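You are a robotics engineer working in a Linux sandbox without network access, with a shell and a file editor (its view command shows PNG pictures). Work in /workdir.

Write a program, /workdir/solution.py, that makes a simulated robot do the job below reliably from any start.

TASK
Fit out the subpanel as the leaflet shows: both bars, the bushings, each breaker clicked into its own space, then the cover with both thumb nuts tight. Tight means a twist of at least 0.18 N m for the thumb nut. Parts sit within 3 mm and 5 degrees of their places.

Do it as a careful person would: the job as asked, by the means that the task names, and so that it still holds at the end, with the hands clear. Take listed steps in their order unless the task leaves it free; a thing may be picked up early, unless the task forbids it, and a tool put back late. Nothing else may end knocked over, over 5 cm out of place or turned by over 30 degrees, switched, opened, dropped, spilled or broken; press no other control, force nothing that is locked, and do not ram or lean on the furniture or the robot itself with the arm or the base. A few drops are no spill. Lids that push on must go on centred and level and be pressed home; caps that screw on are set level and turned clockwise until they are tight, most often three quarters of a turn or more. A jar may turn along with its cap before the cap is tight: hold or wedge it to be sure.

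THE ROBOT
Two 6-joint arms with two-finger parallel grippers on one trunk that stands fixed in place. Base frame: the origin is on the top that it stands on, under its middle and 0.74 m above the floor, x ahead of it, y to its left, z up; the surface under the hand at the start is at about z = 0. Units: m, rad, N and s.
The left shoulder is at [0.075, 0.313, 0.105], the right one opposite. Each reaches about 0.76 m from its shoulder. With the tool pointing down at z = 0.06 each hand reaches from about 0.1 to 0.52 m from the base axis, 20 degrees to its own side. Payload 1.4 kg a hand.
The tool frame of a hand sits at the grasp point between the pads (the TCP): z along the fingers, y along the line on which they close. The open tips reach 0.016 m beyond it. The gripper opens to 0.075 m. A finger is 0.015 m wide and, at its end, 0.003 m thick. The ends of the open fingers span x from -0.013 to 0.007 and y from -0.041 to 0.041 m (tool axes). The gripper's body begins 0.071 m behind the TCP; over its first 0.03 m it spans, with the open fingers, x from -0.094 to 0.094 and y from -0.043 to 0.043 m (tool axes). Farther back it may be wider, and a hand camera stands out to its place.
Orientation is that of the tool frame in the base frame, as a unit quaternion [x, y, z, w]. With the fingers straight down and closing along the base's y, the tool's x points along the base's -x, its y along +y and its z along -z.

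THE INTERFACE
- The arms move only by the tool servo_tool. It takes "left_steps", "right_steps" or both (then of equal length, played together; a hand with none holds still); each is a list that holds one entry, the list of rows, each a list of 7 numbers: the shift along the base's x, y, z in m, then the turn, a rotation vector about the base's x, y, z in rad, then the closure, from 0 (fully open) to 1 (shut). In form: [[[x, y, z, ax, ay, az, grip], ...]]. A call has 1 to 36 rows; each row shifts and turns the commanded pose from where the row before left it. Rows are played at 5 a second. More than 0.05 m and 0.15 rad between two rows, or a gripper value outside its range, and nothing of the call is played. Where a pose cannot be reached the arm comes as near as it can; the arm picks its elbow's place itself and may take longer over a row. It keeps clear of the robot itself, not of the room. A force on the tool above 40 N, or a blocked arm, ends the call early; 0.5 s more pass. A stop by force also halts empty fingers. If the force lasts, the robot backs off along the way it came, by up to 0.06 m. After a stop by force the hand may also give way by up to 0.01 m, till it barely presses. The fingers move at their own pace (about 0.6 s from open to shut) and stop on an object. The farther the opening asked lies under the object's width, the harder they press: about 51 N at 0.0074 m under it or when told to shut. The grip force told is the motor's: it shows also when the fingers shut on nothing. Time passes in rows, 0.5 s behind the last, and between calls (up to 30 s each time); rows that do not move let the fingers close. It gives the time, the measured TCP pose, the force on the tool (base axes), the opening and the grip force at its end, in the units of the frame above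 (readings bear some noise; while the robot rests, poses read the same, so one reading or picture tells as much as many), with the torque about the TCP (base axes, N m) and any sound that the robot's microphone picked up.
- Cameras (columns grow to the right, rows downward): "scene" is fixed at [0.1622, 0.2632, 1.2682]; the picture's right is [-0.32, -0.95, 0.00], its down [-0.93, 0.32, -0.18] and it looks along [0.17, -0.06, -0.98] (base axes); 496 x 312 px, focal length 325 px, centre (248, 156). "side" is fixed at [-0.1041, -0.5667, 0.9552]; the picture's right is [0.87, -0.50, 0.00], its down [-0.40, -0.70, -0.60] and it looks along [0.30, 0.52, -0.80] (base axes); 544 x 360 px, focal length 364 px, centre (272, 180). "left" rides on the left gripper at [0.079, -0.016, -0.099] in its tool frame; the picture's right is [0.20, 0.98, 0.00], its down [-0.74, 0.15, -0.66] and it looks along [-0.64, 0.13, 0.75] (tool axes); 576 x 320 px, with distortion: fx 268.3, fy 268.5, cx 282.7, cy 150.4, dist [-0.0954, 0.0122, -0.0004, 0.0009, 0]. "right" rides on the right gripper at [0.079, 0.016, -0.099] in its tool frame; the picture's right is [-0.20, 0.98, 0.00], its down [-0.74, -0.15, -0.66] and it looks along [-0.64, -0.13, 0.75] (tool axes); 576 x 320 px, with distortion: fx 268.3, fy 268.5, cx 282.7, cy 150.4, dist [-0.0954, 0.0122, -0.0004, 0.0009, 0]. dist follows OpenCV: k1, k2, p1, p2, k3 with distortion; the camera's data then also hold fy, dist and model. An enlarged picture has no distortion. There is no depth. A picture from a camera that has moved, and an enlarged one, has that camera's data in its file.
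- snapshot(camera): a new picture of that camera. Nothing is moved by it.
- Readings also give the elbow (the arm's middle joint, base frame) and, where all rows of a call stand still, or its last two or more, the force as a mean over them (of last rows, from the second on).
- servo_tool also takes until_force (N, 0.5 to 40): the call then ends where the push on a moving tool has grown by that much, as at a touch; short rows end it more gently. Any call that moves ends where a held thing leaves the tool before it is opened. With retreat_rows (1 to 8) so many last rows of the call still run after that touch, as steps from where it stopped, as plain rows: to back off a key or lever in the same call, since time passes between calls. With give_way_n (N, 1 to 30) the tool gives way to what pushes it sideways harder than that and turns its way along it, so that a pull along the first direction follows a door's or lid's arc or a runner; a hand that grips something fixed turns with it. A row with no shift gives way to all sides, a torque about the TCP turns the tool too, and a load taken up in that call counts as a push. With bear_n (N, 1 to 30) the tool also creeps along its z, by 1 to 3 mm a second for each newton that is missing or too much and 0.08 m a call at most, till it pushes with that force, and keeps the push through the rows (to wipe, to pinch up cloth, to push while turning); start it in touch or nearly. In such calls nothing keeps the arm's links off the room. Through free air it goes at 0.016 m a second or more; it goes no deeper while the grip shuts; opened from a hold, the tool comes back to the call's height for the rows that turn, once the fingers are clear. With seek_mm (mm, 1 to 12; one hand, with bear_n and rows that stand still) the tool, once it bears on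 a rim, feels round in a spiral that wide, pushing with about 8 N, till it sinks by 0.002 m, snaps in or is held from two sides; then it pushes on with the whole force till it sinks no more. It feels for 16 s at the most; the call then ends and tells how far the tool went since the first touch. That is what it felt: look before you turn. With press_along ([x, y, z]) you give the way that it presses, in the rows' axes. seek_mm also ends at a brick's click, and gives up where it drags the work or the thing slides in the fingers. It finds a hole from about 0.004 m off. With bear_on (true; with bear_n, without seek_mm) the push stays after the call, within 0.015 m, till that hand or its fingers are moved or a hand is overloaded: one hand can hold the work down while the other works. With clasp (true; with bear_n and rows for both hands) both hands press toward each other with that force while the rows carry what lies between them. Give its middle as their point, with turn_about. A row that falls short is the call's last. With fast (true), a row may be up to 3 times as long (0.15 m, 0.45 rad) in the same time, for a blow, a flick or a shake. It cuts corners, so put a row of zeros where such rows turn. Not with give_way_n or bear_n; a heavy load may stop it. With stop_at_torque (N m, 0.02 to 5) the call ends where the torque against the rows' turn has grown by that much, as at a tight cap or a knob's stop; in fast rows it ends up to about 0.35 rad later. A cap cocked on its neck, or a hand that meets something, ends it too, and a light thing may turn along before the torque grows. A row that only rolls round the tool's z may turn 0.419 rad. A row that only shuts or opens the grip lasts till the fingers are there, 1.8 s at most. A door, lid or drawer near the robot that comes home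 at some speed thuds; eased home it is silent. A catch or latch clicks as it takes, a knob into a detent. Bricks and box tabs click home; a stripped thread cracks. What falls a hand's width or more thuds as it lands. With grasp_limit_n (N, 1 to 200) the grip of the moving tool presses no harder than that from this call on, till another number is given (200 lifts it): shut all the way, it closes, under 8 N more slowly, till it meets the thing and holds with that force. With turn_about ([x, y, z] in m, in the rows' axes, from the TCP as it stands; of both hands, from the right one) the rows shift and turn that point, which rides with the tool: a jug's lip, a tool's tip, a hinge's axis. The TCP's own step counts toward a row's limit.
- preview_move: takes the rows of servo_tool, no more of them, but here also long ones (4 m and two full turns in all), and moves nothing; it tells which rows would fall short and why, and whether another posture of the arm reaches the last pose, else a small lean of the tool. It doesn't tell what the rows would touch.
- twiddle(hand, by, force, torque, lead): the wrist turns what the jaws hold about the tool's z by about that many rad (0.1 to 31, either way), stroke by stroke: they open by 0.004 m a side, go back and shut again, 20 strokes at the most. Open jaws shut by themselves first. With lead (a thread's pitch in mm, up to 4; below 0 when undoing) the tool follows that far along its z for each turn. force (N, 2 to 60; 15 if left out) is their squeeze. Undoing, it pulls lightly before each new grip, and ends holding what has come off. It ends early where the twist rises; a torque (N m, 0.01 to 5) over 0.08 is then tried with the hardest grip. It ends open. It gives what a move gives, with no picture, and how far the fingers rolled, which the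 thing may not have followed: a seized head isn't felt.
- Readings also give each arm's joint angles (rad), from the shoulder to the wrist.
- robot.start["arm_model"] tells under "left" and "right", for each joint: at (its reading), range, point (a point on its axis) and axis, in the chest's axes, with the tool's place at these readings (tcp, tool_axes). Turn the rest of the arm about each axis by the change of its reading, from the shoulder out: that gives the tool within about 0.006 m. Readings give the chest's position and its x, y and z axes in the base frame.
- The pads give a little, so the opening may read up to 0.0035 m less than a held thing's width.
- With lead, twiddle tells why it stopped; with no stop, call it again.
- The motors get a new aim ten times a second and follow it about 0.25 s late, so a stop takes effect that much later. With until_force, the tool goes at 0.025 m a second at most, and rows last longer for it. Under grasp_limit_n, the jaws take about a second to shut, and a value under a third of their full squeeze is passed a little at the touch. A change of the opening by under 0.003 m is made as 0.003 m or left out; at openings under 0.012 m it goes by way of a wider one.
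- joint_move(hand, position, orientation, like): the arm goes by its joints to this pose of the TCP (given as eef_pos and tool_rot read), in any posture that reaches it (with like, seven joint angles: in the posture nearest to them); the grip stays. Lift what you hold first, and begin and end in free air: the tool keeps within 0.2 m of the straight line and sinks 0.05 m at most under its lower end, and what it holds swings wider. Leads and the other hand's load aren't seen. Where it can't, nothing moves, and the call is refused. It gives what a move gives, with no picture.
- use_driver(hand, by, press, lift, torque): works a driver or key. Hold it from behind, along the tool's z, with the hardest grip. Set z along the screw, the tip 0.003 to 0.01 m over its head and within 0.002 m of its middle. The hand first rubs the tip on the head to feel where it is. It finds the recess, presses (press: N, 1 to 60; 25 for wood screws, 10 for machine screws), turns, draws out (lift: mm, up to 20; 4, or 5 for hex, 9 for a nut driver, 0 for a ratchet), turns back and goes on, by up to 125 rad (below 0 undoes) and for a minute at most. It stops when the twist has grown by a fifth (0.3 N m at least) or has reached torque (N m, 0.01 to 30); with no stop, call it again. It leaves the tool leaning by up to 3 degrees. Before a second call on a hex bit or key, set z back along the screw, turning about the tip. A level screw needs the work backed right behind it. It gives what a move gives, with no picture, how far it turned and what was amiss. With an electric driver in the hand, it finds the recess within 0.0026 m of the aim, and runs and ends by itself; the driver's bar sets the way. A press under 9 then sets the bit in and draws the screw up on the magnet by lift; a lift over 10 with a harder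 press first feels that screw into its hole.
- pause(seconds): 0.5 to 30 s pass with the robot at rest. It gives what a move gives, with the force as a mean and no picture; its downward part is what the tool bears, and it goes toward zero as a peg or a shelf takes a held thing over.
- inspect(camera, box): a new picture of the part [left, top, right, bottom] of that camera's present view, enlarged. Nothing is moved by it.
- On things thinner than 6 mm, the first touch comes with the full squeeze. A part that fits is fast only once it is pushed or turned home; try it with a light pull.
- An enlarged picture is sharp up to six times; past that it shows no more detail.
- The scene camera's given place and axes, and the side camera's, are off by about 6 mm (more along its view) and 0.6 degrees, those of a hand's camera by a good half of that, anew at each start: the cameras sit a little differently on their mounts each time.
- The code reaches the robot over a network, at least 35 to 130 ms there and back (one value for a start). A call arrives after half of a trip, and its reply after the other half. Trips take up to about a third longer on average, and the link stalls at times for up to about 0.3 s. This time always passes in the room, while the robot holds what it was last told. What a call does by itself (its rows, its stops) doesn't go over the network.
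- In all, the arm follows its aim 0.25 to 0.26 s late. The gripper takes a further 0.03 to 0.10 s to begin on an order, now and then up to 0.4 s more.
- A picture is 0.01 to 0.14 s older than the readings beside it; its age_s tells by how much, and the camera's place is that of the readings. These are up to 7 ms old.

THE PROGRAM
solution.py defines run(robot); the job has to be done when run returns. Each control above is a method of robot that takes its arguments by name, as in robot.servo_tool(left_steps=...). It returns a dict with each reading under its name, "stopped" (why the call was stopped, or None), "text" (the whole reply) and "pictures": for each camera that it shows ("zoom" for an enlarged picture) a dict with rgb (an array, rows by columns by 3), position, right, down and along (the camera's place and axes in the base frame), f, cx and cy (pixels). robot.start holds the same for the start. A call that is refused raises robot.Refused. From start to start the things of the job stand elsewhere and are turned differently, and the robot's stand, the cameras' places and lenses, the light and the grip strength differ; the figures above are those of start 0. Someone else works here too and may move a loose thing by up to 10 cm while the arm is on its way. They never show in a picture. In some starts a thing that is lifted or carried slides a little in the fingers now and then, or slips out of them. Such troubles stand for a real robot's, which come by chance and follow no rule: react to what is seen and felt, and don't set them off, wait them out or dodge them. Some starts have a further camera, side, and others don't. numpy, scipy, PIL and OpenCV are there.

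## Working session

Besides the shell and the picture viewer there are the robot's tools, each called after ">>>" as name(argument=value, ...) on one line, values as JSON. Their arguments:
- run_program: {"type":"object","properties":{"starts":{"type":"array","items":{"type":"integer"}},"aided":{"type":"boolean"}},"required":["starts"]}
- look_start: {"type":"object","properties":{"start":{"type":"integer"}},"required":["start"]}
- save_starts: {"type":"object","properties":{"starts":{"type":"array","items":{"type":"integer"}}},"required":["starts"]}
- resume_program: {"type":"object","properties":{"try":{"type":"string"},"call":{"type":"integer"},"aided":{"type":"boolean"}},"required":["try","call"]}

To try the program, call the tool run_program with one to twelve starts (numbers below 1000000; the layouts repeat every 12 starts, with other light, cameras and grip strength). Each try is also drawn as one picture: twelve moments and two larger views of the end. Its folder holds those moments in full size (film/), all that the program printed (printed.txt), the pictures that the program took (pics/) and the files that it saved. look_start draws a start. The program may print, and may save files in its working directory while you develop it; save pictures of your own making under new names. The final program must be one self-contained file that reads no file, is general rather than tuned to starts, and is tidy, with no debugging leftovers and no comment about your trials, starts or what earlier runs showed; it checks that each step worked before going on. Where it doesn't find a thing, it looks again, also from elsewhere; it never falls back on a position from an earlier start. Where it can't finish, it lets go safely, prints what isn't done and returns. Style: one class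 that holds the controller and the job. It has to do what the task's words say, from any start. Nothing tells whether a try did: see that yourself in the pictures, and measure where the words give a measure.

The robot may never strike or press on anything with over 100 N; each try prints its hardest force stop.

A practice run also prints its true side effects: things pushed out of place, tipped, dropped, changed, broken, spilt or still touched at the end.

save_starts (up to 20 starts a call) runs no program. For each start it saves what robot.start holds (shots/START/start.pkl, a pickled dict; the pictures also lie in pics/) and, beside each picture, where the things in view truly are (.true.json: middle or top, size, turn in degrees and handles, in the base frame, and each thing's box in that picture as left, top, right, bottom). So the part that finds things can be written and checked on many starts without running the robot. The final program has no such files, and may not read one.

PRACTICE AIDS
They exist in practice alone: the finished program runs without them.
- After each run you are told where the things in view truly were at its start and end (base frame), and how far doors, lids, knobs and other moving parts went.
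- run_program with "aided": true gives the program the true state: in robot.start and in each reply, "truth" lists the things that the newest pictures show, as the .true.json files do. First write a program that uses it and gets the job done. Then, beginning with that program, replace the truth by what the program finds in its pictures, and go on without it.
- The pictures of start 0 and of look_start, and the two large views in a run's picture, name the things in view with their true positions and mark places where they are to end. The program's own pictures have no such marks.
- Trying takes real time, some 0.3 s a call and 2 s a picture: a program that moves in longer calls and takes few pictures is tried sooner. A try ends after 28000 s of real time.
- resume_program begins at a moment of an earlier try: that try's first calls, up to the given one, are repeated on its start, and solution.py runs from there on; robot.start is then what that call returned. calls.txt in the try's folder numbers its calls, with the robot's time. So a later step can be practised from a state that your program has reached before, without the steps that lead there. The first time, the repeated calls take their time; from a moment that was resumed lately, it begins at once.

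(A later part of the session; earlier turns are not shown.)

```bash
cd /workdir; ls; ls dev runs shots v | head -100; cat dev/lib0.py; cat dev/vis0.py
```

```text
dev
mont.py
pics
runs
shots
solution.py
start0
v
dev:
__pycache__
cal1.py
cal2.py
kin0.py
lib0.py
mbox.py
mbox2.py
mbox3.py
mfing.py
mparts.py
ortho.py
vis0.py

runs:
002_start2
003_start2
004_start14
004_start2
005_start14
006_start0
006_start11
006_start5
006_start9
007_start9

shots:
0
1
10
11
2
3
4
5
6
7
8
9

v:
a.png
b.png
c.png
import numpy as np, pickle, time, os, sys, cv2
from scipy.spatial.transform import Rotation as Rot
DOWN=np.diag([-1.,1,-1])
def rv(v): return Rot.from_rotvec(v).as_matrix()
def vr(R): return Rot.from_matrix(R).as_rotvec()
def Rz(a): return rv([0,0,np.radians(a)])
def Ry(a): return rv([0,np.radians(a),0])
def Rx(a): return rv([np.radians(a),0,0])
class Dev:
    def __init__(s,robot):
        s.verbose=False; s.r=robot; s.last=robot.start; s.log=[]
        s.cmd={h:[np.array(robot.start[h+'_eef_pos']),Rot.from_quat(robot.start[h+'_tool_rot']).as_matrix()] for h in('left','right')}
        s.grip={h:(0. if robot.start[h+'_finger_gap']>0.07 else 1.) for h in('left','right')}
    def pose(s,h): return np.array(s.last[h+'_eef_pos']),Rot.from_quat(s.last[h+'_tool_rot']).as_matrix()
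    def move(s,h,p=None,R=None,grip=None,step=0.03,turn=0.12,hold=1,**kw):
        p0,R0=s.cmd[h]
        p=p0 if p is None else np.array(p,float); R=R0 if R is None else R
        if grip is not None: s.grip[h]=grip
        d=p-p0; w=vr(R@R0.T); n=int(max(1,np.ceil(np.linalg.norm(d)/step),np.ceil(np.linalg.norm(w)/turn)))
        rows=[[*(d/n),*(w/n),s.grip[h]]]*n+[[0,0,0,0,0,0,s.grip[h]]]*hold
        rows=[[float(x) for x in r] for r in rows]
        while rows:
            s.last=s.r.servo_tool(**{h+'_steps':[rows[:36]]},**kw); rows=rows[36:]
            if s.last['stopped']: print('STOP',s.last['stopped']); break
        s.cmd[h]=[p,R]
        q,Q=s.pose(h)
        if s.verbose: print(h,'at',q.round(4),'err',((q-p)*1000).round(1),np.degrees(vr(Q@R.T)).round(1),'F',s.last[h+'_wrist_force'],'gap',s.last[h+'_finger_gap'],'q',s.last[h+'_joint angles'])
        if np.linalg.norm(q-p)>0.008: print('short',(q-p).round(3))
        return s.last
    def pic(s,cam,box=None,tag=''):
        r=s.r.snapshot(camera=cam) if box is None else s.r.inspect(camera=cam,box=[float(b) for b in box])
        p=list(r['pictures'].values())[0]
        s.log.append(dict(cam=cam,box=box,tag=tag,pic=p,last={k:v for k,v in s.last.items() if k not in('pictures','text')},truth=r.get('truth')))
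        return p
    def look(s,cam,pt,size,tag=''):
        """zoom on a point; size in metres across"""
        if cam in('scene','side'): c=s.r.start['pictures'][cam]
        else: c=s.pic(cam,tag='full')
        d=np.array(pt)-c['position']; z=d@c['along']; u=c['cx']+c['f']*(d@c['right'])/z; v=c['cy']+c['f']*(d@c['down'])/z
        H,W=c['rgb'].shape[:2]; w=size*c['f']/z/2; hh=w*H/W
        return s.pic(cam,[max(0,u-w),max(0,v-hh),min(W,u+w),min(H,v+hh)],tag)
    def save(s): pickle.dump(s.log,open('log.pkl','wb'))
import numpy as np, cv2, pickle
from types import SimpleNamespace as NS
from scipy.spatial.transform import Rotation as Rot
cv2.setNumThreads(1)
np.set_printoptions(precision=4,suppress=True,linewidth=170)
def rv(v): return cv2.Rodrigues(np.asarray(v,float))[0]
def vr(R): return Rot.from_matrix(R[:3,:3]).as_rotvec()
def pose(p=(0,0,0),R=None):
    T=np.eye(4); T[:3,3]=p
    if R is not None: T[:3,:3]=R
    return T
def Rz(a): return rv([0,0,np.radians(a)])
def Ry(a): return rv([0,np.radians(a),0])
def Rx(a): return rv([np.radians(a),0,0])
def twist(x): return pose(x[:3],rv(x[3:6]))
inv=np.linalg.inv
def ap(T,X): return X@T[:3,:3].T+T[:3,3]
def prism(prof,lo,hi,axis=2):
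    prof=np.array(prof,float); k=len(prof)
    V=np.vstack([np.c_[prof,np.full(k,lo)],np.c_[prof,np.full(k,hi)]])
    V=np.roll(V,axis+1,1)/1000
    return V
def block(x0,x1,y0,y1,z0,z1): return prism([(x0,y0),(x1,y0),(x1,y1),(x0,y1)],z0,z1)
def ring(x,y,r,n=16):
    a=np.arange(n)*2*np.pi/n; return np.c_[x+r*np.cos(a),y+r*np.sin(a)]
def shape(solids,marks=(),step=0.003):
    """marks: prisms whose top ring alone is an edge"""
    V=np.vstack(list(solids)+list(marks)); E=[]; planes=[]; o=0
    for si,S in enumerate(list(solids)+list(marks)):
        k=len(S)//2; c=S.mean(0); j=np.arange(k); n=(j+1)%k
        side=np.cross(S[n]-S[j],S[j+k]-S[j]); side/=np.linalg.norm(side,axis=1)[:,None]
        side*=np.sign(((S[j]-c)*side).sum(1))[:,None]
        up=S[k:].mean(0)-S[:k].mean(0); up/=np.linalg.norm(up)
        if si<len(solids):
            N=np.vstack([side,up,-up]); planes.append(np.c_[N,-(N*S[list(j)+[k,0]]).sum(1)])
            for i in j: E+=[(o+i,o+n[i],side[i],-up,si),(o+k+i,o+k+n[i],side[i],up,si),(o+i,o+k+i,side[i],side[i-1],si)]
        else:
            for i in j: E.append((o+k+i,o+k+n[i],up,up,-1))
        o+=len(S)
    A,B,Tt,N1,N2,SI=[],[],[],[],[],[]
    for a,b,n1,n2,si in E:
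        L=np.linalg.norm(V[a]-V[b]); m=max(1,int(round(L/step)))
        for t in (np.arange(m)+.5)/m: A.append(a);B.append(b);Tt.append(t);N1.append(n1);N2.append(n2);SI.append(si)
    A,B,Tt,N1,N2,SI=map(np.array,(A,B,Tt,N1,N2,SI))
    P=V[A]*(1-Tt[:,None])+V[B]*Tt[:,None]
    def inside(X): return np.any([(X@p[:,:3].T+p[:,3]).max(1)<0 for p in planes],0)
    e=1e-4; q1=inside(P+e*(N1-N2)); q2=inside(P+e*(N2-N1)); q3=inside(P+e*(N1+N2))
    keep=(SI<0)|(~q1&~q2&~q3)|((q1^q2)&q3)
    conc=(q1^q2)&q3
    s=NS(V=V,A=A[keep],B=B[keep],t=Tt[keep],N1=N1[keep],N2=N2[keep],planes=planes,solids=list(solids),si=SI[keep],conc=conc[keep])
    s.P=P[keep]; D=V[s.B]-V[s.A]; s.D=D/np.linalg.norm(D,axis=1)[:,None]
    s.smooth=((s.N1*s.N2).sum(1)>0.8)&(s.si>=0)
    return s
def hidden(planes,eye,P,eps=0.0006):
    d=P-eye; L=np.linalg.norm(d,axis=1); out=np.zeros(len(P),bool)
    for p in planes:
        a=p[:,:3]@eye+p[:,3]+5e-5; b=d@p[:,:3].T
        with np.errstate(divide='ignore',invalid='ignore'): t=-a/b
        t0=np.where(b<0,t,0).max(1); t1=np.where(b>0,t,9).min(1)
        out|=(t0<t1)&(t0<1-eps/L)&(t1>0)
    return out
def view(p):
    v=NS(rgb=p['rgb'],f=p['f'],c=np.array([p['cx'],p['cy']])-0.5,mask=None)
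    R=np.c_[p['right'],p['down'],p['along']]; v.T=pose(p['position'],Rot.from_matrix(R).as_matrix())
    v.img=cv2.GaussianBlur(np.sqrt(p['rgb'].astype(np.float32)+10)*20,(0,0),0.8)
    return v
def proj(v,X): return v.c+v.f*X[...,:2]/X[...,2:]
def visible(v,s,M,others=()):
    """M: object in camera"""
    eye=inv(M)[:3,3]; d=eye-s.P; f1=(d*s.N1).sum(1)>0; f2=(d*s.N2).sum(1)>0
    X=ap(M,s.P); ok=np.where(s.smooth,f1^f2,f1|f2)&(X[:,2]>0.02)
    uv=proj(v,X); H,W=v.img.shape[:2]; ok&=(uv[:,0]>3)&(uv[:,0]<W-4)&(uv[:,1]>3)&(uv[:,1]<H-4)
    i=np.flatnonzero(ok)
    if v.mask is not None: i=i[v.mask[uv[i,1].astype(int),uv[i,0].astype(int)]==0]
    i=i[~hidden(s.planes,eye,s.P[i])]
    for o,Mo in others:
        I=inv(Mo); i=i[~hidden(o.planes,I[:3,3],ap(I,X[i]))]
    return i
def normals(v,s,M,i):
    X=ap(M,s.P[i]); uv=proj(v,X); t=proj(v,X+1e-4*s.D[i]@M[:3,:3].T)-uv; t/=np.linalg.norm(t,axis=1)[:,None]+1e-12
    return uv,np.c_[-t[:,1],t[:,0]]
def search(v,uv,n,reach):
    k=np.arange(-reach-1,reach+1.01,0.5); t=np.c_[n[:,1],-n[:,0]]
    prof=0
    for a in(-1.5,0,1.5):
        G=(uv[:,None]+a*t[:,None]+k[None,:,None]*n[:,None]).astype(np.float32)
        prof=prof+cv2.remap(v.img,G[...,0],G[...,1],cv2.INTER_LINEAR,borderMode=cv2.BORDER_REPLICATE)/3
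    g=np.linalg.norm(prof[:,2:]-prof[:,:-2],axis=2); k=k[1:-1]
    m=g[:,1:-1]; l=g[:,:-2]; r=g[:,2:]; peak=(m>=l)&(m>r)
    off=k[1:-1]+0.25*(l-r)/np.minimum(l-2*m+r,-1e-6)
    st=np.where(peak,m,0)
    return np.where(peak,off,99),st
def choose(off,st,cur,sig):
    q=st**2/(st**2+7.0**2); sc=q*(st+5)**0.5/(1+((off-cur[:,None])/sig)**2)
    j=sc.argmax(1); r=np.arange(len(j)); return off[r,j],q[r,j]
def fit(v,s,M,reaches=(12,8,5,3,3),others=(),prior=(0.02,0.1)):
    M0=M; W=np.diag([1/prior[0]]*3+[1/prior[1]]*3)**2
    for reach in reaches:
        i=visible(v,s,M,others)
        if len(i)<10: return M,0,0
        uv,n=normals(v,s,M,i); off,st=search(v,uv,n,reach)
        for it in range(4):
            X=ap(M,s.P[i]); cur=((proj(v,X)-uv)*n).sum(1); sig=max(reach/(1.5+it),0.7)
            o,q=choose(off,st,cur,sig); r=o-cur; w=q/(1+(r/sig)**2)**2
            g=np.c_[n,-(n*X[:,:2]).sum(1)/X[:,2]]*v.f/X[:,2:]@M[:3,:3]
            J=np.c_[g,np.cross(s.P[i],g)]; D=inv(M0)@M; e=np.r_[D[:3,3],vr(D)]
            x=np.linalg.solve(J.T@(J*w[:,None])/4+W,J.T@(w*r)/4-W@e); M=M@twist(x)
    return M,float((q*(np.abs(r)<1.2)).mean()),len(i)
def channels(v,blur):
    gx=cv2.Sobel(v.img,cv2.CV_32F,1,0)/8; gy=cv2.Sobel(v.img,cv2.CV_32F,0,1)/8
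    a,b,c=(gx*gx).sum(2),(gx*gy).sum(2),(gy*gy).sum(2); out=[]
    for k in range(8):
        co,si=np.cos(k*np.pi/8),np.sin(k*np.pi/8); e=co*co*a+2*co*si*b+si*si*c
        r=(e/(a+c+40))**3
        out.append(cv2.GaussianBlur(r.astype(np.float32),(0,0),blur))
    return np.array(out)
def coarse(v,s,M,span=30,rolls=(0,),others=(),step=2):
    C=channels(v,1.5); H,W=C.shape[1:]; i=visible(v,s,M,others)
    if len(i)<10: return M
    i=i[::max(1,len(i)//500)]; best=(-1,M); k=np.arange(-span,span+1,step); S=np.stack(np.meshgrid(k,k),-1).reshape(-1,2)
    cen=ap(M,s.P[i]); cen=(cen/np.linalg.norm(cen,axis=1)[:,None]).mean(0); cen/=np.linalg.norm(cen)
    for roll in rolls:
        M1=pose(R=rv(cen*np.radians(roll)))@M; uv,n=normals(v,s,M1,i); ch=np.round(np.arctan2(n[:,1],n[:,0])*8/np.pi).astype(int)%8
        U=np.round(uv[None]+S[:,None]).astype(int); sc=C[ch[None],U[...,1].clip(0,H-1),U[...,0].clip(0,W-1)].mean(1); j=sc.argmax()
        if sc[j]>best[0]:
            b=cen/cen[2]+np.r_[S[j]/v.f,0]; b/=np.linalg.norm(b); best=(sc[j],pose(R=rv(np.cross(cen,b)))@M1)
    return best[1]
def draw(v,items,scale=2,others=()):
    im=cv2.resize(v.rgb[...,::-1],None,fx=scale,fy=scale,interpolation=cv2.INTER_CUBIC)
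    for s,M in items:
        for u in proj(v,ap(M,s.P[visible(v,s,M,others)])): cv2.circle(im,tuple(np.round(((u+.5)*scale-.5)*8).astype(int)),7,(0,255,0),-1,cv2.LINE_AA,3)
    return im
def bundle(build,par,free,views,Ms,reaches=(4,3,2,2,2,2),step=0.003,fixed=(),sig0=2.0):
    par=dict(par); p0=dict(par); Ms=list(Ms)
    for reach in reaches:
        s=shape(*build(par),step=step); dP=[]
        for k in free:
            so,ma=build({**par,k:par[k]+0.01}); V=np.vstack(list(so)+list(ma)); dP.append((V[s.A]*(1-s.t[:,None])+V[s.B]*s.t[:,None]-s.P)/0.01)
        dP=np.array(dP); K=len(free); H=np.zeros((K,K)); b=np.zeros(K); keep=[]; qs=[]
        for vi,(v,M) in enumerate(zip(views,Ms)):
            i=visible(v,s,M); uv,n=normals(v,s,M,i); off,st=search(v,uv,n,reach); r,q=choose(off,st,np.zeros(len(i)),reach/2); w=q/(1+(r/(reach/2))**2)**2
            X=ap(M,s.P[i]); g=np.c_[n,-(n*X[:,:2]).sum(1)/X[:,2]]*v.f/X[:,2:]@M[:3,:3]
            J=np.c_[g,np.cross(s.P[i],g)]; Jp=(dP[:,i]*g).sum(2).T
            A=J.T@(J*w[:,None])+np.diag([1e4]*3+[1e2]*3); B=J.T@(Jp*w[:,None]); a=J.T@(w*r)
            H+=Jp.T@(Jp*w[:,None])-B.T@np.linalg.solve(A,B); b+=Jp.T@(w*r)-B.T@np.linalg.solve(A,a); keep.append((A,B,a)); qs.append((q*(abs(r)<1.2)).mean())
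        H+=np.eye(K)/sig0**2; d=np.linalg.solve(H,b)
        for k,x in zip(free,d): par[k]+=x
        Ms=[M@twist(np.linalg.solve(A,a-B@d)) for M,(A,B,a) in zip(Ms,keep)]
    sd=np.sqrt(np.diag(inv(H)))
    print(' '.join('%s=%.2f(%.2f)'%(k,par[k],e) for k,e in zip(free,sd))); print('quality',np.round(qs,2))
    return par,Ms
FINGERS=[np.array(p) for p in([(100,320),(98,285),(130,235),(208,124),(222,124),(232,145),(234,250),(275,254),(282,270),(400,266),(384,215),(345,125),(345,100),(356,100),(388,138),(480,196),(495,222),(455,290),(456,320)],)]
def fingermask(v):
    m=np.zeros(v.img.shape[:2],np.uint8); cv2.fillPoly(m,FINGERS,1); return cv2.dilate(m,np.ones((9,9),np.uint8))
```

```bash
cd /workdir; cat dev/mbox.py dev/mparts.py dev/mfing.py dev/kin0.py; cat mont.py
```

```text
from vis0 import *
def box(p):
    p=NS(**p); S=[]; X,Y,w,H=p.X,p.Y,p.w,p.H
    S+=[block(-X,X,-Y,Y,0,p.fl),block(X-w,X,-Y,Y,p.fl,H),block(-X+w,X-w,Y-w,Y,p.fl,H),block(-X+w,X-w,-Y,-Y+w,p.fl,H),block(-X,-X+w,-Y,Y,p.fl,p.nz)]
    ys=[-Y,-p.np-p.nw,-p.np+p.nw,-p.nw,p.nw,p.np-p.nw,p.np+p.nw,Y]
    S+=[block(-X,-X+w,ys[i],ys[i+1],p.nz,H) for i in(0,2,4,6)]
    S+=[block(p.rx-p.ro,p.rx+p.ro,-p.ry,p.ry,p.fl,p.rz)]
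    for s in(-1,1):
        S+=[prism([(p.rz,p.rx+s*p.ri),(p.lz0,p.rx+s*p.ri),(p.lz,p.rx+s*p.rc),(p.lz,p.rx+s*p.ro),(p.rz,p.rx+s*p.ro)],-p.ry,p.ry,1)]
        S+=[block(p.bx-p.bw,p.bx+p.bw,s*p.by-p.bl,s*p.by+p.bl,p.fl,p.bz)]
        for t in(-1,1): S+=[prism(ring(p.bx,s*p.by+t*p.py,p.pr,12),p.bz,p.pz)]
        S+=[prism(ring(p.sx,s*p.sy,p.sr),p.fl,p.sz),prism(ring(p.sx,s*p.sy,p.tr,12),p.sz,p.tz)]
    for k in range(8):
        y=(3.5-k)*p.pitch
        S+=[block(p.cx-p.cl,p.cx+p.cl,y-p.cw,y+p.cw,p.rz,p.cz),block(p.dx-p.dl,p.dx+p.dl,y-p.dw,y+p.dw,p.rz,p.dz)]
    return S,[]
BOX=dict(X=95,Y=145,w=2,H=60,fl=2,nz=40,np=68,nw=11,rx=27,ro=44,ri=38,rc=41,ry=108,rz=8,lz0=13,lz=16,bx=-50,bw=8,by=58,bl=46,bz=18,py=32.5,pr=2.5,pz=28,sx=-35,sy=126,sr=6,sz=60,tr=3,tz=76,pitch=25.7,cx=52,cl=7,cw=1,cz=19,dx=3,dl=5,dw=1,dz=17)
if __name__=='__main__':
    import sys; sys.path.insert(0,'/workdir'); import mont
    L=pickle.load(open('/workdir/runs/004_start14/log.pkl','rb'))
    s=shape(*box(BOX)); print(len(s.P)); TB=pose([0.247,-0.291,0])
    V=[];Ms=[]
    for k,l in enumerate(L[:20]):
        v=view(l['pic'])
        if l['cam']=='right': v.mask=fingermask(v)
        M=inv(v.T)@TB; M=coarse(v,s,M,30,(-4,-2,0,2,4)); M,q,n=fit(v,s,M); V.append(v); Ms.append(M); print(k,round(q,2),n,end='; ')
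    pickle.dump((V,Ms),open('/tmp/b.pkl','wb'))
    mont.mont([draw(V[i],[(s,Ms[i])],1.7) for i in(1,10,6,12,13,18)],'/workdir/v/a.png',2,1)
from vis0 import *
import sys; sys.path.insert(0,'/workdir'); import mont
def brk(p):
    p=NS(**p); S=[block(-p.L,p.L,-p.W,p.W,p.seam,p.H),block(p.cx-p.cl,p.cx+p.cl,-p.cw,p.cw,p.H,p.cz),block(p.tx-p.tl,p.tx+p.tl,-p.tw,p.tw,p.cz,p.tz)]
    for s in(-1,1): S+=[prism([(s*p.g1,0),(s*(p.W-p.ch),0),(s*p.W,p.chz),(s*p.W,p.seam),(s*p.g,p.seam),(s*p.g,p.gz)],-p.L,p.L,0)]
    return S,[]
BRK=dict(L=37,W=12.4,seam=13,H=46,cx=0,cl=20,cw=12,cz=61,tx=7,tl=4,tw=4,tz=69,g=1.5,g1=3.5,gz=4,ch=2,chz=4)
def bush(p):
    p=NS(**p); S=[block(-p.c,p.c,-p.g,p.g,p.cz,p.H)]
    for s in(-1,1): S+=[prism([(s*p.g1,0),(s*p.W,0),(s*p.W,p.H),(s*p.g,p.H),(s*p.g,p.gz)],-p.L,p.L,0)]
    return S,[prism(ring(p.dz,0,p.dr),0,s*p.W,1) for s in(-1,1)]
BUSH=dict(L=16,W=8,H=26,c=11.5,g=2,g1=4,gz=4,cz=6,dz=15,dr=6)
def bar(p):
    p=NS(**p); return [block(-p.L,p.L,-p.W,p.W,0,p.H)]+[prism(ring(k*p.sp,0,p.sr,12),p.H,p.sz) for k in range(-2,3)],[prism(ring(s*p.hy,0,p.hr,12),0,p.H) for s in(-1,1)]
BAR=dict(L=45,W=7,H=13,sp=10,sr=2.7,sz=15,hy=32,hr=3.2)
def nut(p):
    p=NS(**p); return [prism(ring(0,0,p.R,32),0,p.H)],[prism(ring(0,0,p.r,16),0,p.H)]
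NUT=dict(R=12.5,H=15,r=3.2)
if __name__=='__main__':
    L=[l for l in pickle.load(open('/workdir/runs/005_start14/log.pkl','rb')) if l['tag']!='full']
    ims=[]
    def go(build,par,idx,hyps,fixed,show):
        s=shape(*build(par),step=0.0015); V=[];Ms=[]
        for k in idx:
            v=view(L[k]['pic']); v2=NS(**vars(v)); v2.img=cv2.resize(v.img,None,fx=.5,fy=.5,interpolation=cv2.INTER_AREA); v2.f=v.f/2; v2.c=(v.c+.5)/2-.5; res=[]
            for T in hyps(k):
                M=coarse(v2,s,inv(v.T)@T,70,(-4,0,4)); M,q,n=fit(v2,s,M,(10,6,4)); M,q,n=fit(v,s,M,(6,4,3,3)); res.append((q,M))
            q,M=max(res,key=lambda r:r[0]); V.append(v); Ms.append(M)
        par,Ms=bundle(build,par,[k for k in par if k not in fixed],V,Ms,reaches=(8,6,5,4,3,3,2,2),step=0.0015)
        s=shape(*build(par),step=0.0015); ims.extend(draw(V[i],[(s,Ms[i])],1.1) for i in show); print(np.array([(v.T@M)[:3,3] for v,M in zip(V,Ms)]).mean(0))
    def hb(k):
        c,y=([0.156,-0.631,0.0124],-7) if k<4 else([0.316,-0.561,0.0124],-104)
        return [pose(c,Rz(y+a)@Rx(b))@pose([0,0,-0.0345]) for a in(0,90,180,270) for b in(90,-90)]
    go(brk,BRK,range(8),hb,['L'],[1,3,7])
    go(bush,BUSH,range(10,14),lambda k:[pose([0.411,-0.304,0],Rz(63))],['L'],[0,2])
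    go(bar,BAR,range(14,17),lambda k:[pose([0.454,-0.141,0],Rz(82))],['L'],[2])
    mont.mont(ims,'/workdir/v/a.png',3,1)
from vis0 import *
import sys; sys.path.insert(0,'/workdir'); import mont
L=pickle.load(open('/workdir/runs/006_start11/log.pkl','rb')); G=[l for l in L if l['tag']=='gripper']; ims=[]
for l,(ax,off) in zip([G[1],G[2],G[0]],[(1,0.0375),(1,0.0375),(0,0.0)]):
    v=view(l['pic']); T=pose(l['last']['left_eef_pos'],Rot.from_quat(l['last']['left_tool_rot']).as_matrix()); M=inv(v.T)@T
    sgn=np.sign(inv(M)[ax,3]); a,b=np.meshgrid(np.arange(-130,130,.4)/1000,np.arange(-220,40,.4)/1000)
    X=np.stack([a,0*a+sgn*off,b] if ax==1 else [0*a+off,a,b],-1); U=proj(v,ap(M,X)).astype(np.float32); im=cv2.remap(v.rgb[...,::-1].copy(),U[...,0],U[...,1],cv2.INTER_CUBIC)
    for k in range(-120,130,20): cv2.line(im,(int((k+130)/.4),0),(int((k+130)/.4),650),(0,200,0) if k else (0,0,255),1); cv2.putText(im,str(k),(int((k+130)/.4),10),0,.35,(255,0,0))
    for k in range(-200,40,20): cv2.line(im,(0,int((k+220)/.4)),(650,int((k+220)/.4)),(0,200,0) if k else (0,0,255),1); cv2.putText(im,str(k),(0,int((k+220)/.4)),0,.35,(255,0,0))
    ims.append(im)
mont.mont(ims,'/workdir/v/a.png',3,1)
def cover(p):
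    p=NS(**p); S=[block(-p.X,p.w0,-p.Y,p.Y,0,p.t),block(p.w1,p.X,-p.Y,p.Y,0,p.t),block(p.w0,p.w1,p.wy,p.Y,0,p.t),block(p.w0,p.w1,-p.Y,-p.wy,0,p.t),block(p.hx-p.hw,p.hx+p.hw,-p.hl,p.hl,p.t,p.hz)]
    return S,[prism(ring(p.sx,s*p.sy,p.sr,12),0,p.t) for s in(-1,1)]+[block(p.l0,p.l1,-p.ly,p.ly,0,p.t),block(p.l2,p.l1,-p.ly,p.ly,0,p.t)]
COVER=dict(X=97,Y=147,t=2,w0=4.5,w1=47.5,wy=103.5,hx=-10,hw=4,hl=30,hz=22,sx=-35,sy=126,sr=4.5,l0=-77,l1=-43,l2=-61,ly=55)
s=shape(*cover(COVER)); V=[];Ms=[]
for f,idx,T in(('004_start14',[20],pose([.285,.045,.012])),('004_start2',[20,24],pose([.285,.045,.012]))):
    L=pickle.load(open(f'/workdir/runs/{f}/log.pkl','rb'))
    for i in idx:
        v=view(L[i]['pic']); M,q,n=fit(v,s,coarse(v,s,inv(v.T)@T,30,(-1,0,1))); V.append(v); Ms.append(M)
for st,h,T in((0,'left',pose([.355,.546,.010],Rz(-7))),(8,'left',pose([.28,.67,.012],Rz(-2))),(11,'left',pose([.225,.568,.012],Rz(-20)))):
    p=pickle.load(open(f'/workdir/shots/{st}/start.pkl','rb'))['pictures'][h]; K=np.array([[p['f'],0,p['cx']-.5],[0,p['fy'],p['cy']-.5],[0,0,1]]); K2=K.copy(); K2[1,1]=p['f']
    p['rgb']=cv2.undistort(p['rgb'],K,p['dist'],None,K2); v=view(p); M,q,n=fit(v,s,coarse(v,s,inv(v.T)@T,40,(-4,-2,0,2,4))); V.append(v); Ms.append(M)
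par,Ms=bundle(cover,COVER,[k for k in COVER if k not in('Y','t')],V,Ms,reaches=(4,3,3,2,2,2)); s=shape(*cover(par))
mont.mont([draw(v,[(s,M)],1.15) for v,M in zip(V,Ms)],'/workdir/v/b.png',3,1)
from vis0 import *
IDX=[0,1,3,4,5,6]
def arm(m):
    a=NS(at=np.array(m['at'])[IDX],rng=np.array(m['range'])[IDX],pt=np.array(m['point'])[IDX]+[0,0,.105],ax=np.array(m['axis'])[IDX])
    a.ax/=np.linalg.norm(a.ax,axis=1)[:,None]
    a.T0=pose(np.array(m['tcp'])+[0,0,.105],Rot.from_matrix(np.array(m['tool_axes']).T).as_matrix()); return a
def fk(a,q,full=False):
    T=np.eye(4); P=[];A=[]
    for i in range(6):
        P.append(ap(T,a.pt[i])); A.append(T[:3,:3]@a.ax[i])
        R=rv(a.ax[i]*(q[i]-a.at[i])); T=T@pose(a.pt[i]-R@a.pt[i],R)
    return (T@a.T0,np.array(P),np.array(A)) if full else T@a.T0
def ik(a,T,q):
    q=np.array(q,float)
    for it in range(40):
        C,P,A=fk(a,q,True); e=np.r_[T[:3,3]-C[:3,3],0.2*vr(T@inv(C))]
        if np.linalg.norm(e)<1e-5: break
        J=np.r_[np.cross(A,C[:3,3]-P).T,0.2*A.T]; d=np.linalg.solve(J.T@J+1e-5*np.eye(6),J.T@e); q+=d*min(1,0.4/abs(d).max())
    return q,np.linalg.norm(e)
def margin(a,q): return np.minimum(q-a.rng[:,0],a.rng[:,1]-q).min()
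import sys, cv2, numpy as np
def mont(files, out, cols=2, scale=1.0, label=True):
    ims=[cv2.imread(f) if isinstance(f,str) else f for f in files]
    ims=[cv2.resize(i,None,fx=scale,fy=scale,interpolation=cv2.INTER_CUBIC if scale>=1 else cv2.INTER_AREA) for i in ims]
    h=max(i.shape[0] for i in ims); w=max(i.shape[1] for i in ims)
    rows=(len(ims)+cols-1)//cols
    M=np.zeros((rows*h,cols*w,3),np.uint8)
    for k,i in enumerate(ims):
        r,c=divmod(k,cols)
        M[r*h:r*h+i.shape[0],c*w:c*w+i.shape[1]]=i
        if label and isinstance(files[k],str):
            cv2.putText(M,files[k][-34:],(c*w+3,r*h+12),cv2.FONT_HERSHEY_SIMPLEX,0.4,(0,255,0),1)
    cv2.imwrite(out,M)
if __name__=='__main__':
    mont(sys.argv[4:],sys.argv[1],int(sys.argv[2]),float(sys.argv[3]))
```

```bash
cd /workdir; cat dev/cal1.py dev/cal2.py dev/mbox3.py; ls shots/0/pics; cat shots/0/pics/*scene*.true.json | head -c 2500
```

```text
from mbox import *
from kin0 import *
par=pickle.load(open('/tmp/b3.pkl','rb'))[0]; par.update(pz=35); s=shape(*box(par),step=0.004)
out={}
for st,c in((0,[.27,.17]),(5,[.26,-.3]),(9,[.25,-.3]),(11,[.25,.27])):
    L=pickle.load(open(f'/workdir/runs/006_start{st}/log.pkl','rb')); B=[l for l in L if l['tag']=='box']
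    I=np.array([cv2.GaussianBlur(l['pic']['rgb'].mean(2),(0,0),1) for l in B]); m=(np.percentile(I,92,axis=0)<np.percentile(I,95)*0.72).astype(np.uint8); m[:90]=0
    m=cv2.dilate(cv2.morphologyEx(m,cv2.MORPH_OPEN,np.ones((3,3),np.uint8)),np.ones((11,11),np.uint8))
    v=view(B[0]['pic']); v.mask=m; best=(0,)
    for dy in np.arange(-.09,.091,.03):
        for dx in(-.03,0,.03):
            M,q,n=fit(v,s,coarse(v,s,inv(v.T)@pose([c[0]+dx,c[1]+dy,0]),24,(-8,-4,0,4,8),step=3))
            if q>best[0]: best=(q,v.T@M)
    TB=best[1]; R=[]
    for l in L:
        if l['tag']=='box':
            v=view(l['pic']); v.mask=m; M,q,n=fit(v,s,coarse(v,s,inv(v.T)@TB,36,(-4,-2,0,2,4),step=3)); R.append(NS(v=v,M=M,q=q,last=l['last'],tag='box',h=l['cam']))
        if l['tag']=='boxzoom':
            v=view(l['pic']); M,q,n=fit(v,s,R[-1].M,(4,3,2)); R.append(NS(v=v,M=M,q=q,last=l['last'],tag='zoom',h=l['cam']))
    print(st,TB[:3,3],np.round([r.q for r in R],1)); out[st]=R
V=[r.v for st in out for r in out[st] if r.tag=='zoom' or r is out[st][0]]+[r.v for r in out[9][::2]]; Ms=[r.M for st in out for r in out[st] if r.tag=='zoom' or r is out[st][0]]+[r.M for r in out[9][::2]]
par,Ms=bundle(box,par,[k for k in BOX if k not in('Y','fl')],V,Ms,reaches=(2,2,1.5,1.5,1.5))
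import sys; sys.path.insert(0,'/workdir'); import mont
k=np.argsort([-((r.rgb[...,1].astype(int)-r.rgb[...,0])>25).sum() for r in V])[:3]
mont.mont([V[i].rgb[...,::-1] for i in k],'/workdir/v/a.png',3,1.1)
s=shape(*box(par),step=0.004)
for st in out:
    for r in out[st]: r.M,r.q,n=fit(r.v,s,r.M,(2,2)); r.T=r.v.T; r.v=None
pickle.dump((par,out),open('/tmp/c1.pkl','wb'))
from kin0 import *
from scipy.optimize import least_squares
par,out=pickle.load(open('/tmp/c1.pkl','rb'))
for st,R in out.items():
    R=[r for r in R if r.tag=='box']; h=R[0].h; S=pickle.load(open(f'/workdir/shots/{st}/start.pkl','rb')); a=arm(S['arm_model'][h])
    C=pose([0.079,0.0163*(1 if h=='right' else -1),-0.0997],(inv(a.T0)@view(S['pictures'][h]).T)[:3,:3])
    Q=np.array([ik(a,r.T@inv(C),np.array(r.last[h+'_joint angles'])[IDX])[0] for r in R]); dq=np.sign(np.diff(Q,axis=0,prepend=Q[:1]))
    good=[i for i,r in enumerate(R) if r.q>0.6]
    def grav(q):
        T,P,A=fk(a,q,True); ms=[(1,(P[1]+P[2])/2,1.2),(2,(P[2]+P[3])/2,1.0),(3,P[4],0.5),(5,ap(T,np.array([-0.044,0,-0.1])),0.9)]
        return np.array([sum(m*np.cross(c-P[j],[0,0,-9.8])@A[j] for k,c,m in ms if k>=j) for j in range(6)])
    G=np.array([grav(q) for q in Q])
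    for mode in('off','grav','dir','sign','scale','sin'):
        F={'off':0*G,'grav':G,'dir':dq,'sign':np.tanh(G/0.05),'scale':Q-Q.mean(0),'sin':Q-Q.mean(0)}[mode]
        def res(x,raw=False):
            TB=pose([x[0],x[1],0],rv([0,0,x[2]])); o=[]
            for i in good:
                T=fk(a,Q[i]+x[3:9]+x[15:21]*F[i]+(x[21:27]*(F[i]**2-(F**2).mean(0)) if mode=='sin' else 0))@C@twist(x[9:15])@inv(C); E=TB@inv(R[i].M)@inv(C)
                o.append(np.r_[(T[:3,3]-E[:3,3])*1000,np.degrees(vr(T@inv(E)))*2])
            return np.array(o) if raw else np.r_[np.ravel(o),x[3:9]/0.05,x[9:12]/0.005,x[12:15]/0.01,x[15:]/0.1]
        T0=R[0].T@R[0].M; x=least_squares(res,np.r_[T0[:2,3],np.zeros(25)],loss='soft_l1').x
        print(st,mode,'rms',np.sqrt((res(x,1)**2).mean(0)).round(2),'off',np.degrees(x[3:9]).round(1),'x',np.degrees(x[15:21]).round(2), *(['cam',(x[9:12]*1000).round(1),x[:3]] if mode=='off' else []))
from mbox import *
from kin0 import *
from scipy.optimize import least_squares
par,V,Ms=pickle.load(open('/tmp/b2.pkl','rb'))
k=142/145; par={a:b*k for a,b in par.items()}; par.update(w=3,Y=145,X=95,pz=33,fl=3,tr=3,pr=2.5)
for M in Ms: M[:3,3]*=k; M[:3,3]-=M[:3,2]*0.001
for a in('H','nz','rz','lz0','lz','bz','sz','tz','cz','dz'): par[a]+=1
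free=[k for k in BOX if k not in('Y','fl','w')]
par,Ms=bundle(box,par,free,V,Ms,reaches=(2,2,1.5,1.5,1.5,1.5))
pickle.dump((par,V,Ms),open('/tmp/b3.pkl','wb')); print((V[17].T@Ms[17])[:3,3],(V[18].T@Ms[18])[:3,3])
st=pickle.load(open('/workdir/shots/2/start.pkl','rb')); a=arm(st['arm_model']['right'])
L=pickle.load(open('/workdir/runs/004_start14/log.pkl','rb'))
for l in L[:17:3]:
    q=np.array(l['last']['right_joint angles'])[IDX]; T=fk(a,q); print((T[:3,3]-l['last']['right_eef_pos'])*1000,np.degrees(vr(T[:3,:3]@Rot.from_quat(l['last']['right_tool_rot']).as_matrix().T)))
T,P,A=fk(a,[0,0,np.pi/2,np.pi/2,np.pi/2,0],True); print(T,P,A,sep='\n')
a=arm(st['arm_model']['left']);T,P,A=fk(a,[0,0,np.pi/2,np.pi/2,np.pi/2,0],True); print(T,P,A,sep='\n')
for h in('left','right'):
  for s in (0,5):
    st=pickle.load(open(f'/workdir/shots/{s}/start.pkl','rb')); print(h,(inv(arm(st['arm_model'][h]).T0)@view(st['pictures'][h]).T)[:3].ravel())
000_left.json
000_left.png
000_left.true.json
000_right.json
000_right.png
000_right.true.json
000_scene.json
000_scene.png
000_scene.true.json
000_side.json
000_side.png
000_side.true.json
{"time_s": 0.0, "things": [{"name": "neutral bar", "centre": [0.49, 0.297, 0.008], "size": [0.09, 0.014, 0.015], "yaw": -96.0, "tilt": 0, "foot_top_z": [0.0, 0.015], "box": [200, 135, 223, 144]}, {"name": "ground bar", "centre": [0.596, 0.421, 0.008], "size": [0.09, 0.014, 0.015], "yaw": -112.0, "tilt": 0, "foot_top_z": [0.0, 0.015], "box": [163, 122, 186, 128]}, {"name": "cable bushing", "centre": [0.636, 0.502, 0.013], "size": [0.032, 0.016, 0.026], "yaw": 3.0, "tilt": 0, "foot_top_z": [0.0, 0.026], "box": [148, 117, 156, 127]}, {"name": "cable bushing", "centre": [0.408, 0.335, 0.013], "size": [0.032, 0.016, 0.026], "yaw": 31.0, "tilt": 0, "foot_top_z": [0.0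, 0.026], "box": [204, 157, 213, 166]}, {"name": "cable bushing", "centre": [0.435, 0.181, 0.013], "size": [0.032, 0.016, 0.026], "yaw": -93.0, "tilt": 0, "foot_top_z": [0.0, 0.026], "box": [239, 139, 248, 147]}, {"name": "subpanel cover", "centre": [0.355, 0.546, 0.021], "size": [0.294, 0.194, 0.022], "yaw": -97.0, "tilt": 2, "foot_top_z": [0.003, 0.038], "box": [119, 160, 203, 225]}, {"name": "orange double breaker", "centre": [0.419, -0.171, 0.025], "size": [0.05, 0.074, 0.069], "yaw": -139.0, "tilt": 90, "foot_top_z": [0.0, 0.05], "box": [319, 107, 342, 131]}, {"name": "yellow breaker", "centre": [0.207, -0.182, 0.012], "size": [0.025, 0.074, 0.069], "yaw": 104.0, "tilt": 90, "foot_top_z": [0.0, 0.025], "box": [337, 158, 359, 180]}, {"name": "white breaker", "centre": [0.496, 0.021, 0.012], "size": [0.025, 0.074, 0.069], "yaw": 27.0, "tilt": 90, "foot_top_z": [0.0, 0.025], "box": [264, 104, 285, 125]}, {"name": "blue breaker", "centre": [0.128, 0.049, 0.012], "size": [0.025, 0.074, 0.069], "yaw": -124.0, "tilt": 90, "foot_top_z": [0.0, 0.025], "box": [294, 196, 314, 218]}, {"name": "yellow breaker", "centre": [0.274, -0.424, 0.012], "size": [0.025, 0.074, 0.069], "yaw": 107.0, "tilt": 90, "foot_top_z": [0.0, 0.025], "box": [387, 123, 409, 145]}, {"name": "yellow breaker", "centre": [0.427, 0.043, 0.012], "size": [0.025, 0.074, 0.069], "yaw": 178.0, "tilt": 90, "foot_top_z": [0.0, 0.025], "box": [267, 125, 288, 143]}, {"name": "white breaker", "centre": [0.51, -0.285, 0.012], "size": [0.025, 0.074, 0.069], "yaw": -170.0, "tilt": 90, "foot_top_z": [0.0, 0.025], "box": [336, 82, 354, 102]}, {"name": "thumb nut", "centre": [0.098, -0.182, 0.008], "size": [0.025, 0.025, 0.015], "yaw": 163.0, "tilt": 0, "foot_top_z": [0.0, 0.015], "box": [357, 191, 364, 197]}, {"name": "thumb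 nut", "centre": [0.502, -0
```

View /workdir/start0/pics/000_side.png

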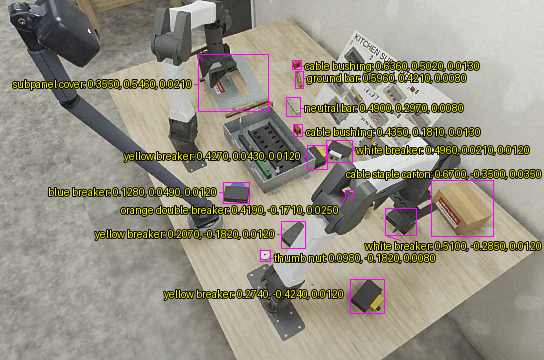

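```bash
cd /workdir; python3 mont.py v/a.png 3 1.3 shots/{0,1,2,3,4,5,6,7,8,9,10,11}/pics/000_scene.png
```

```text
(no output)
```

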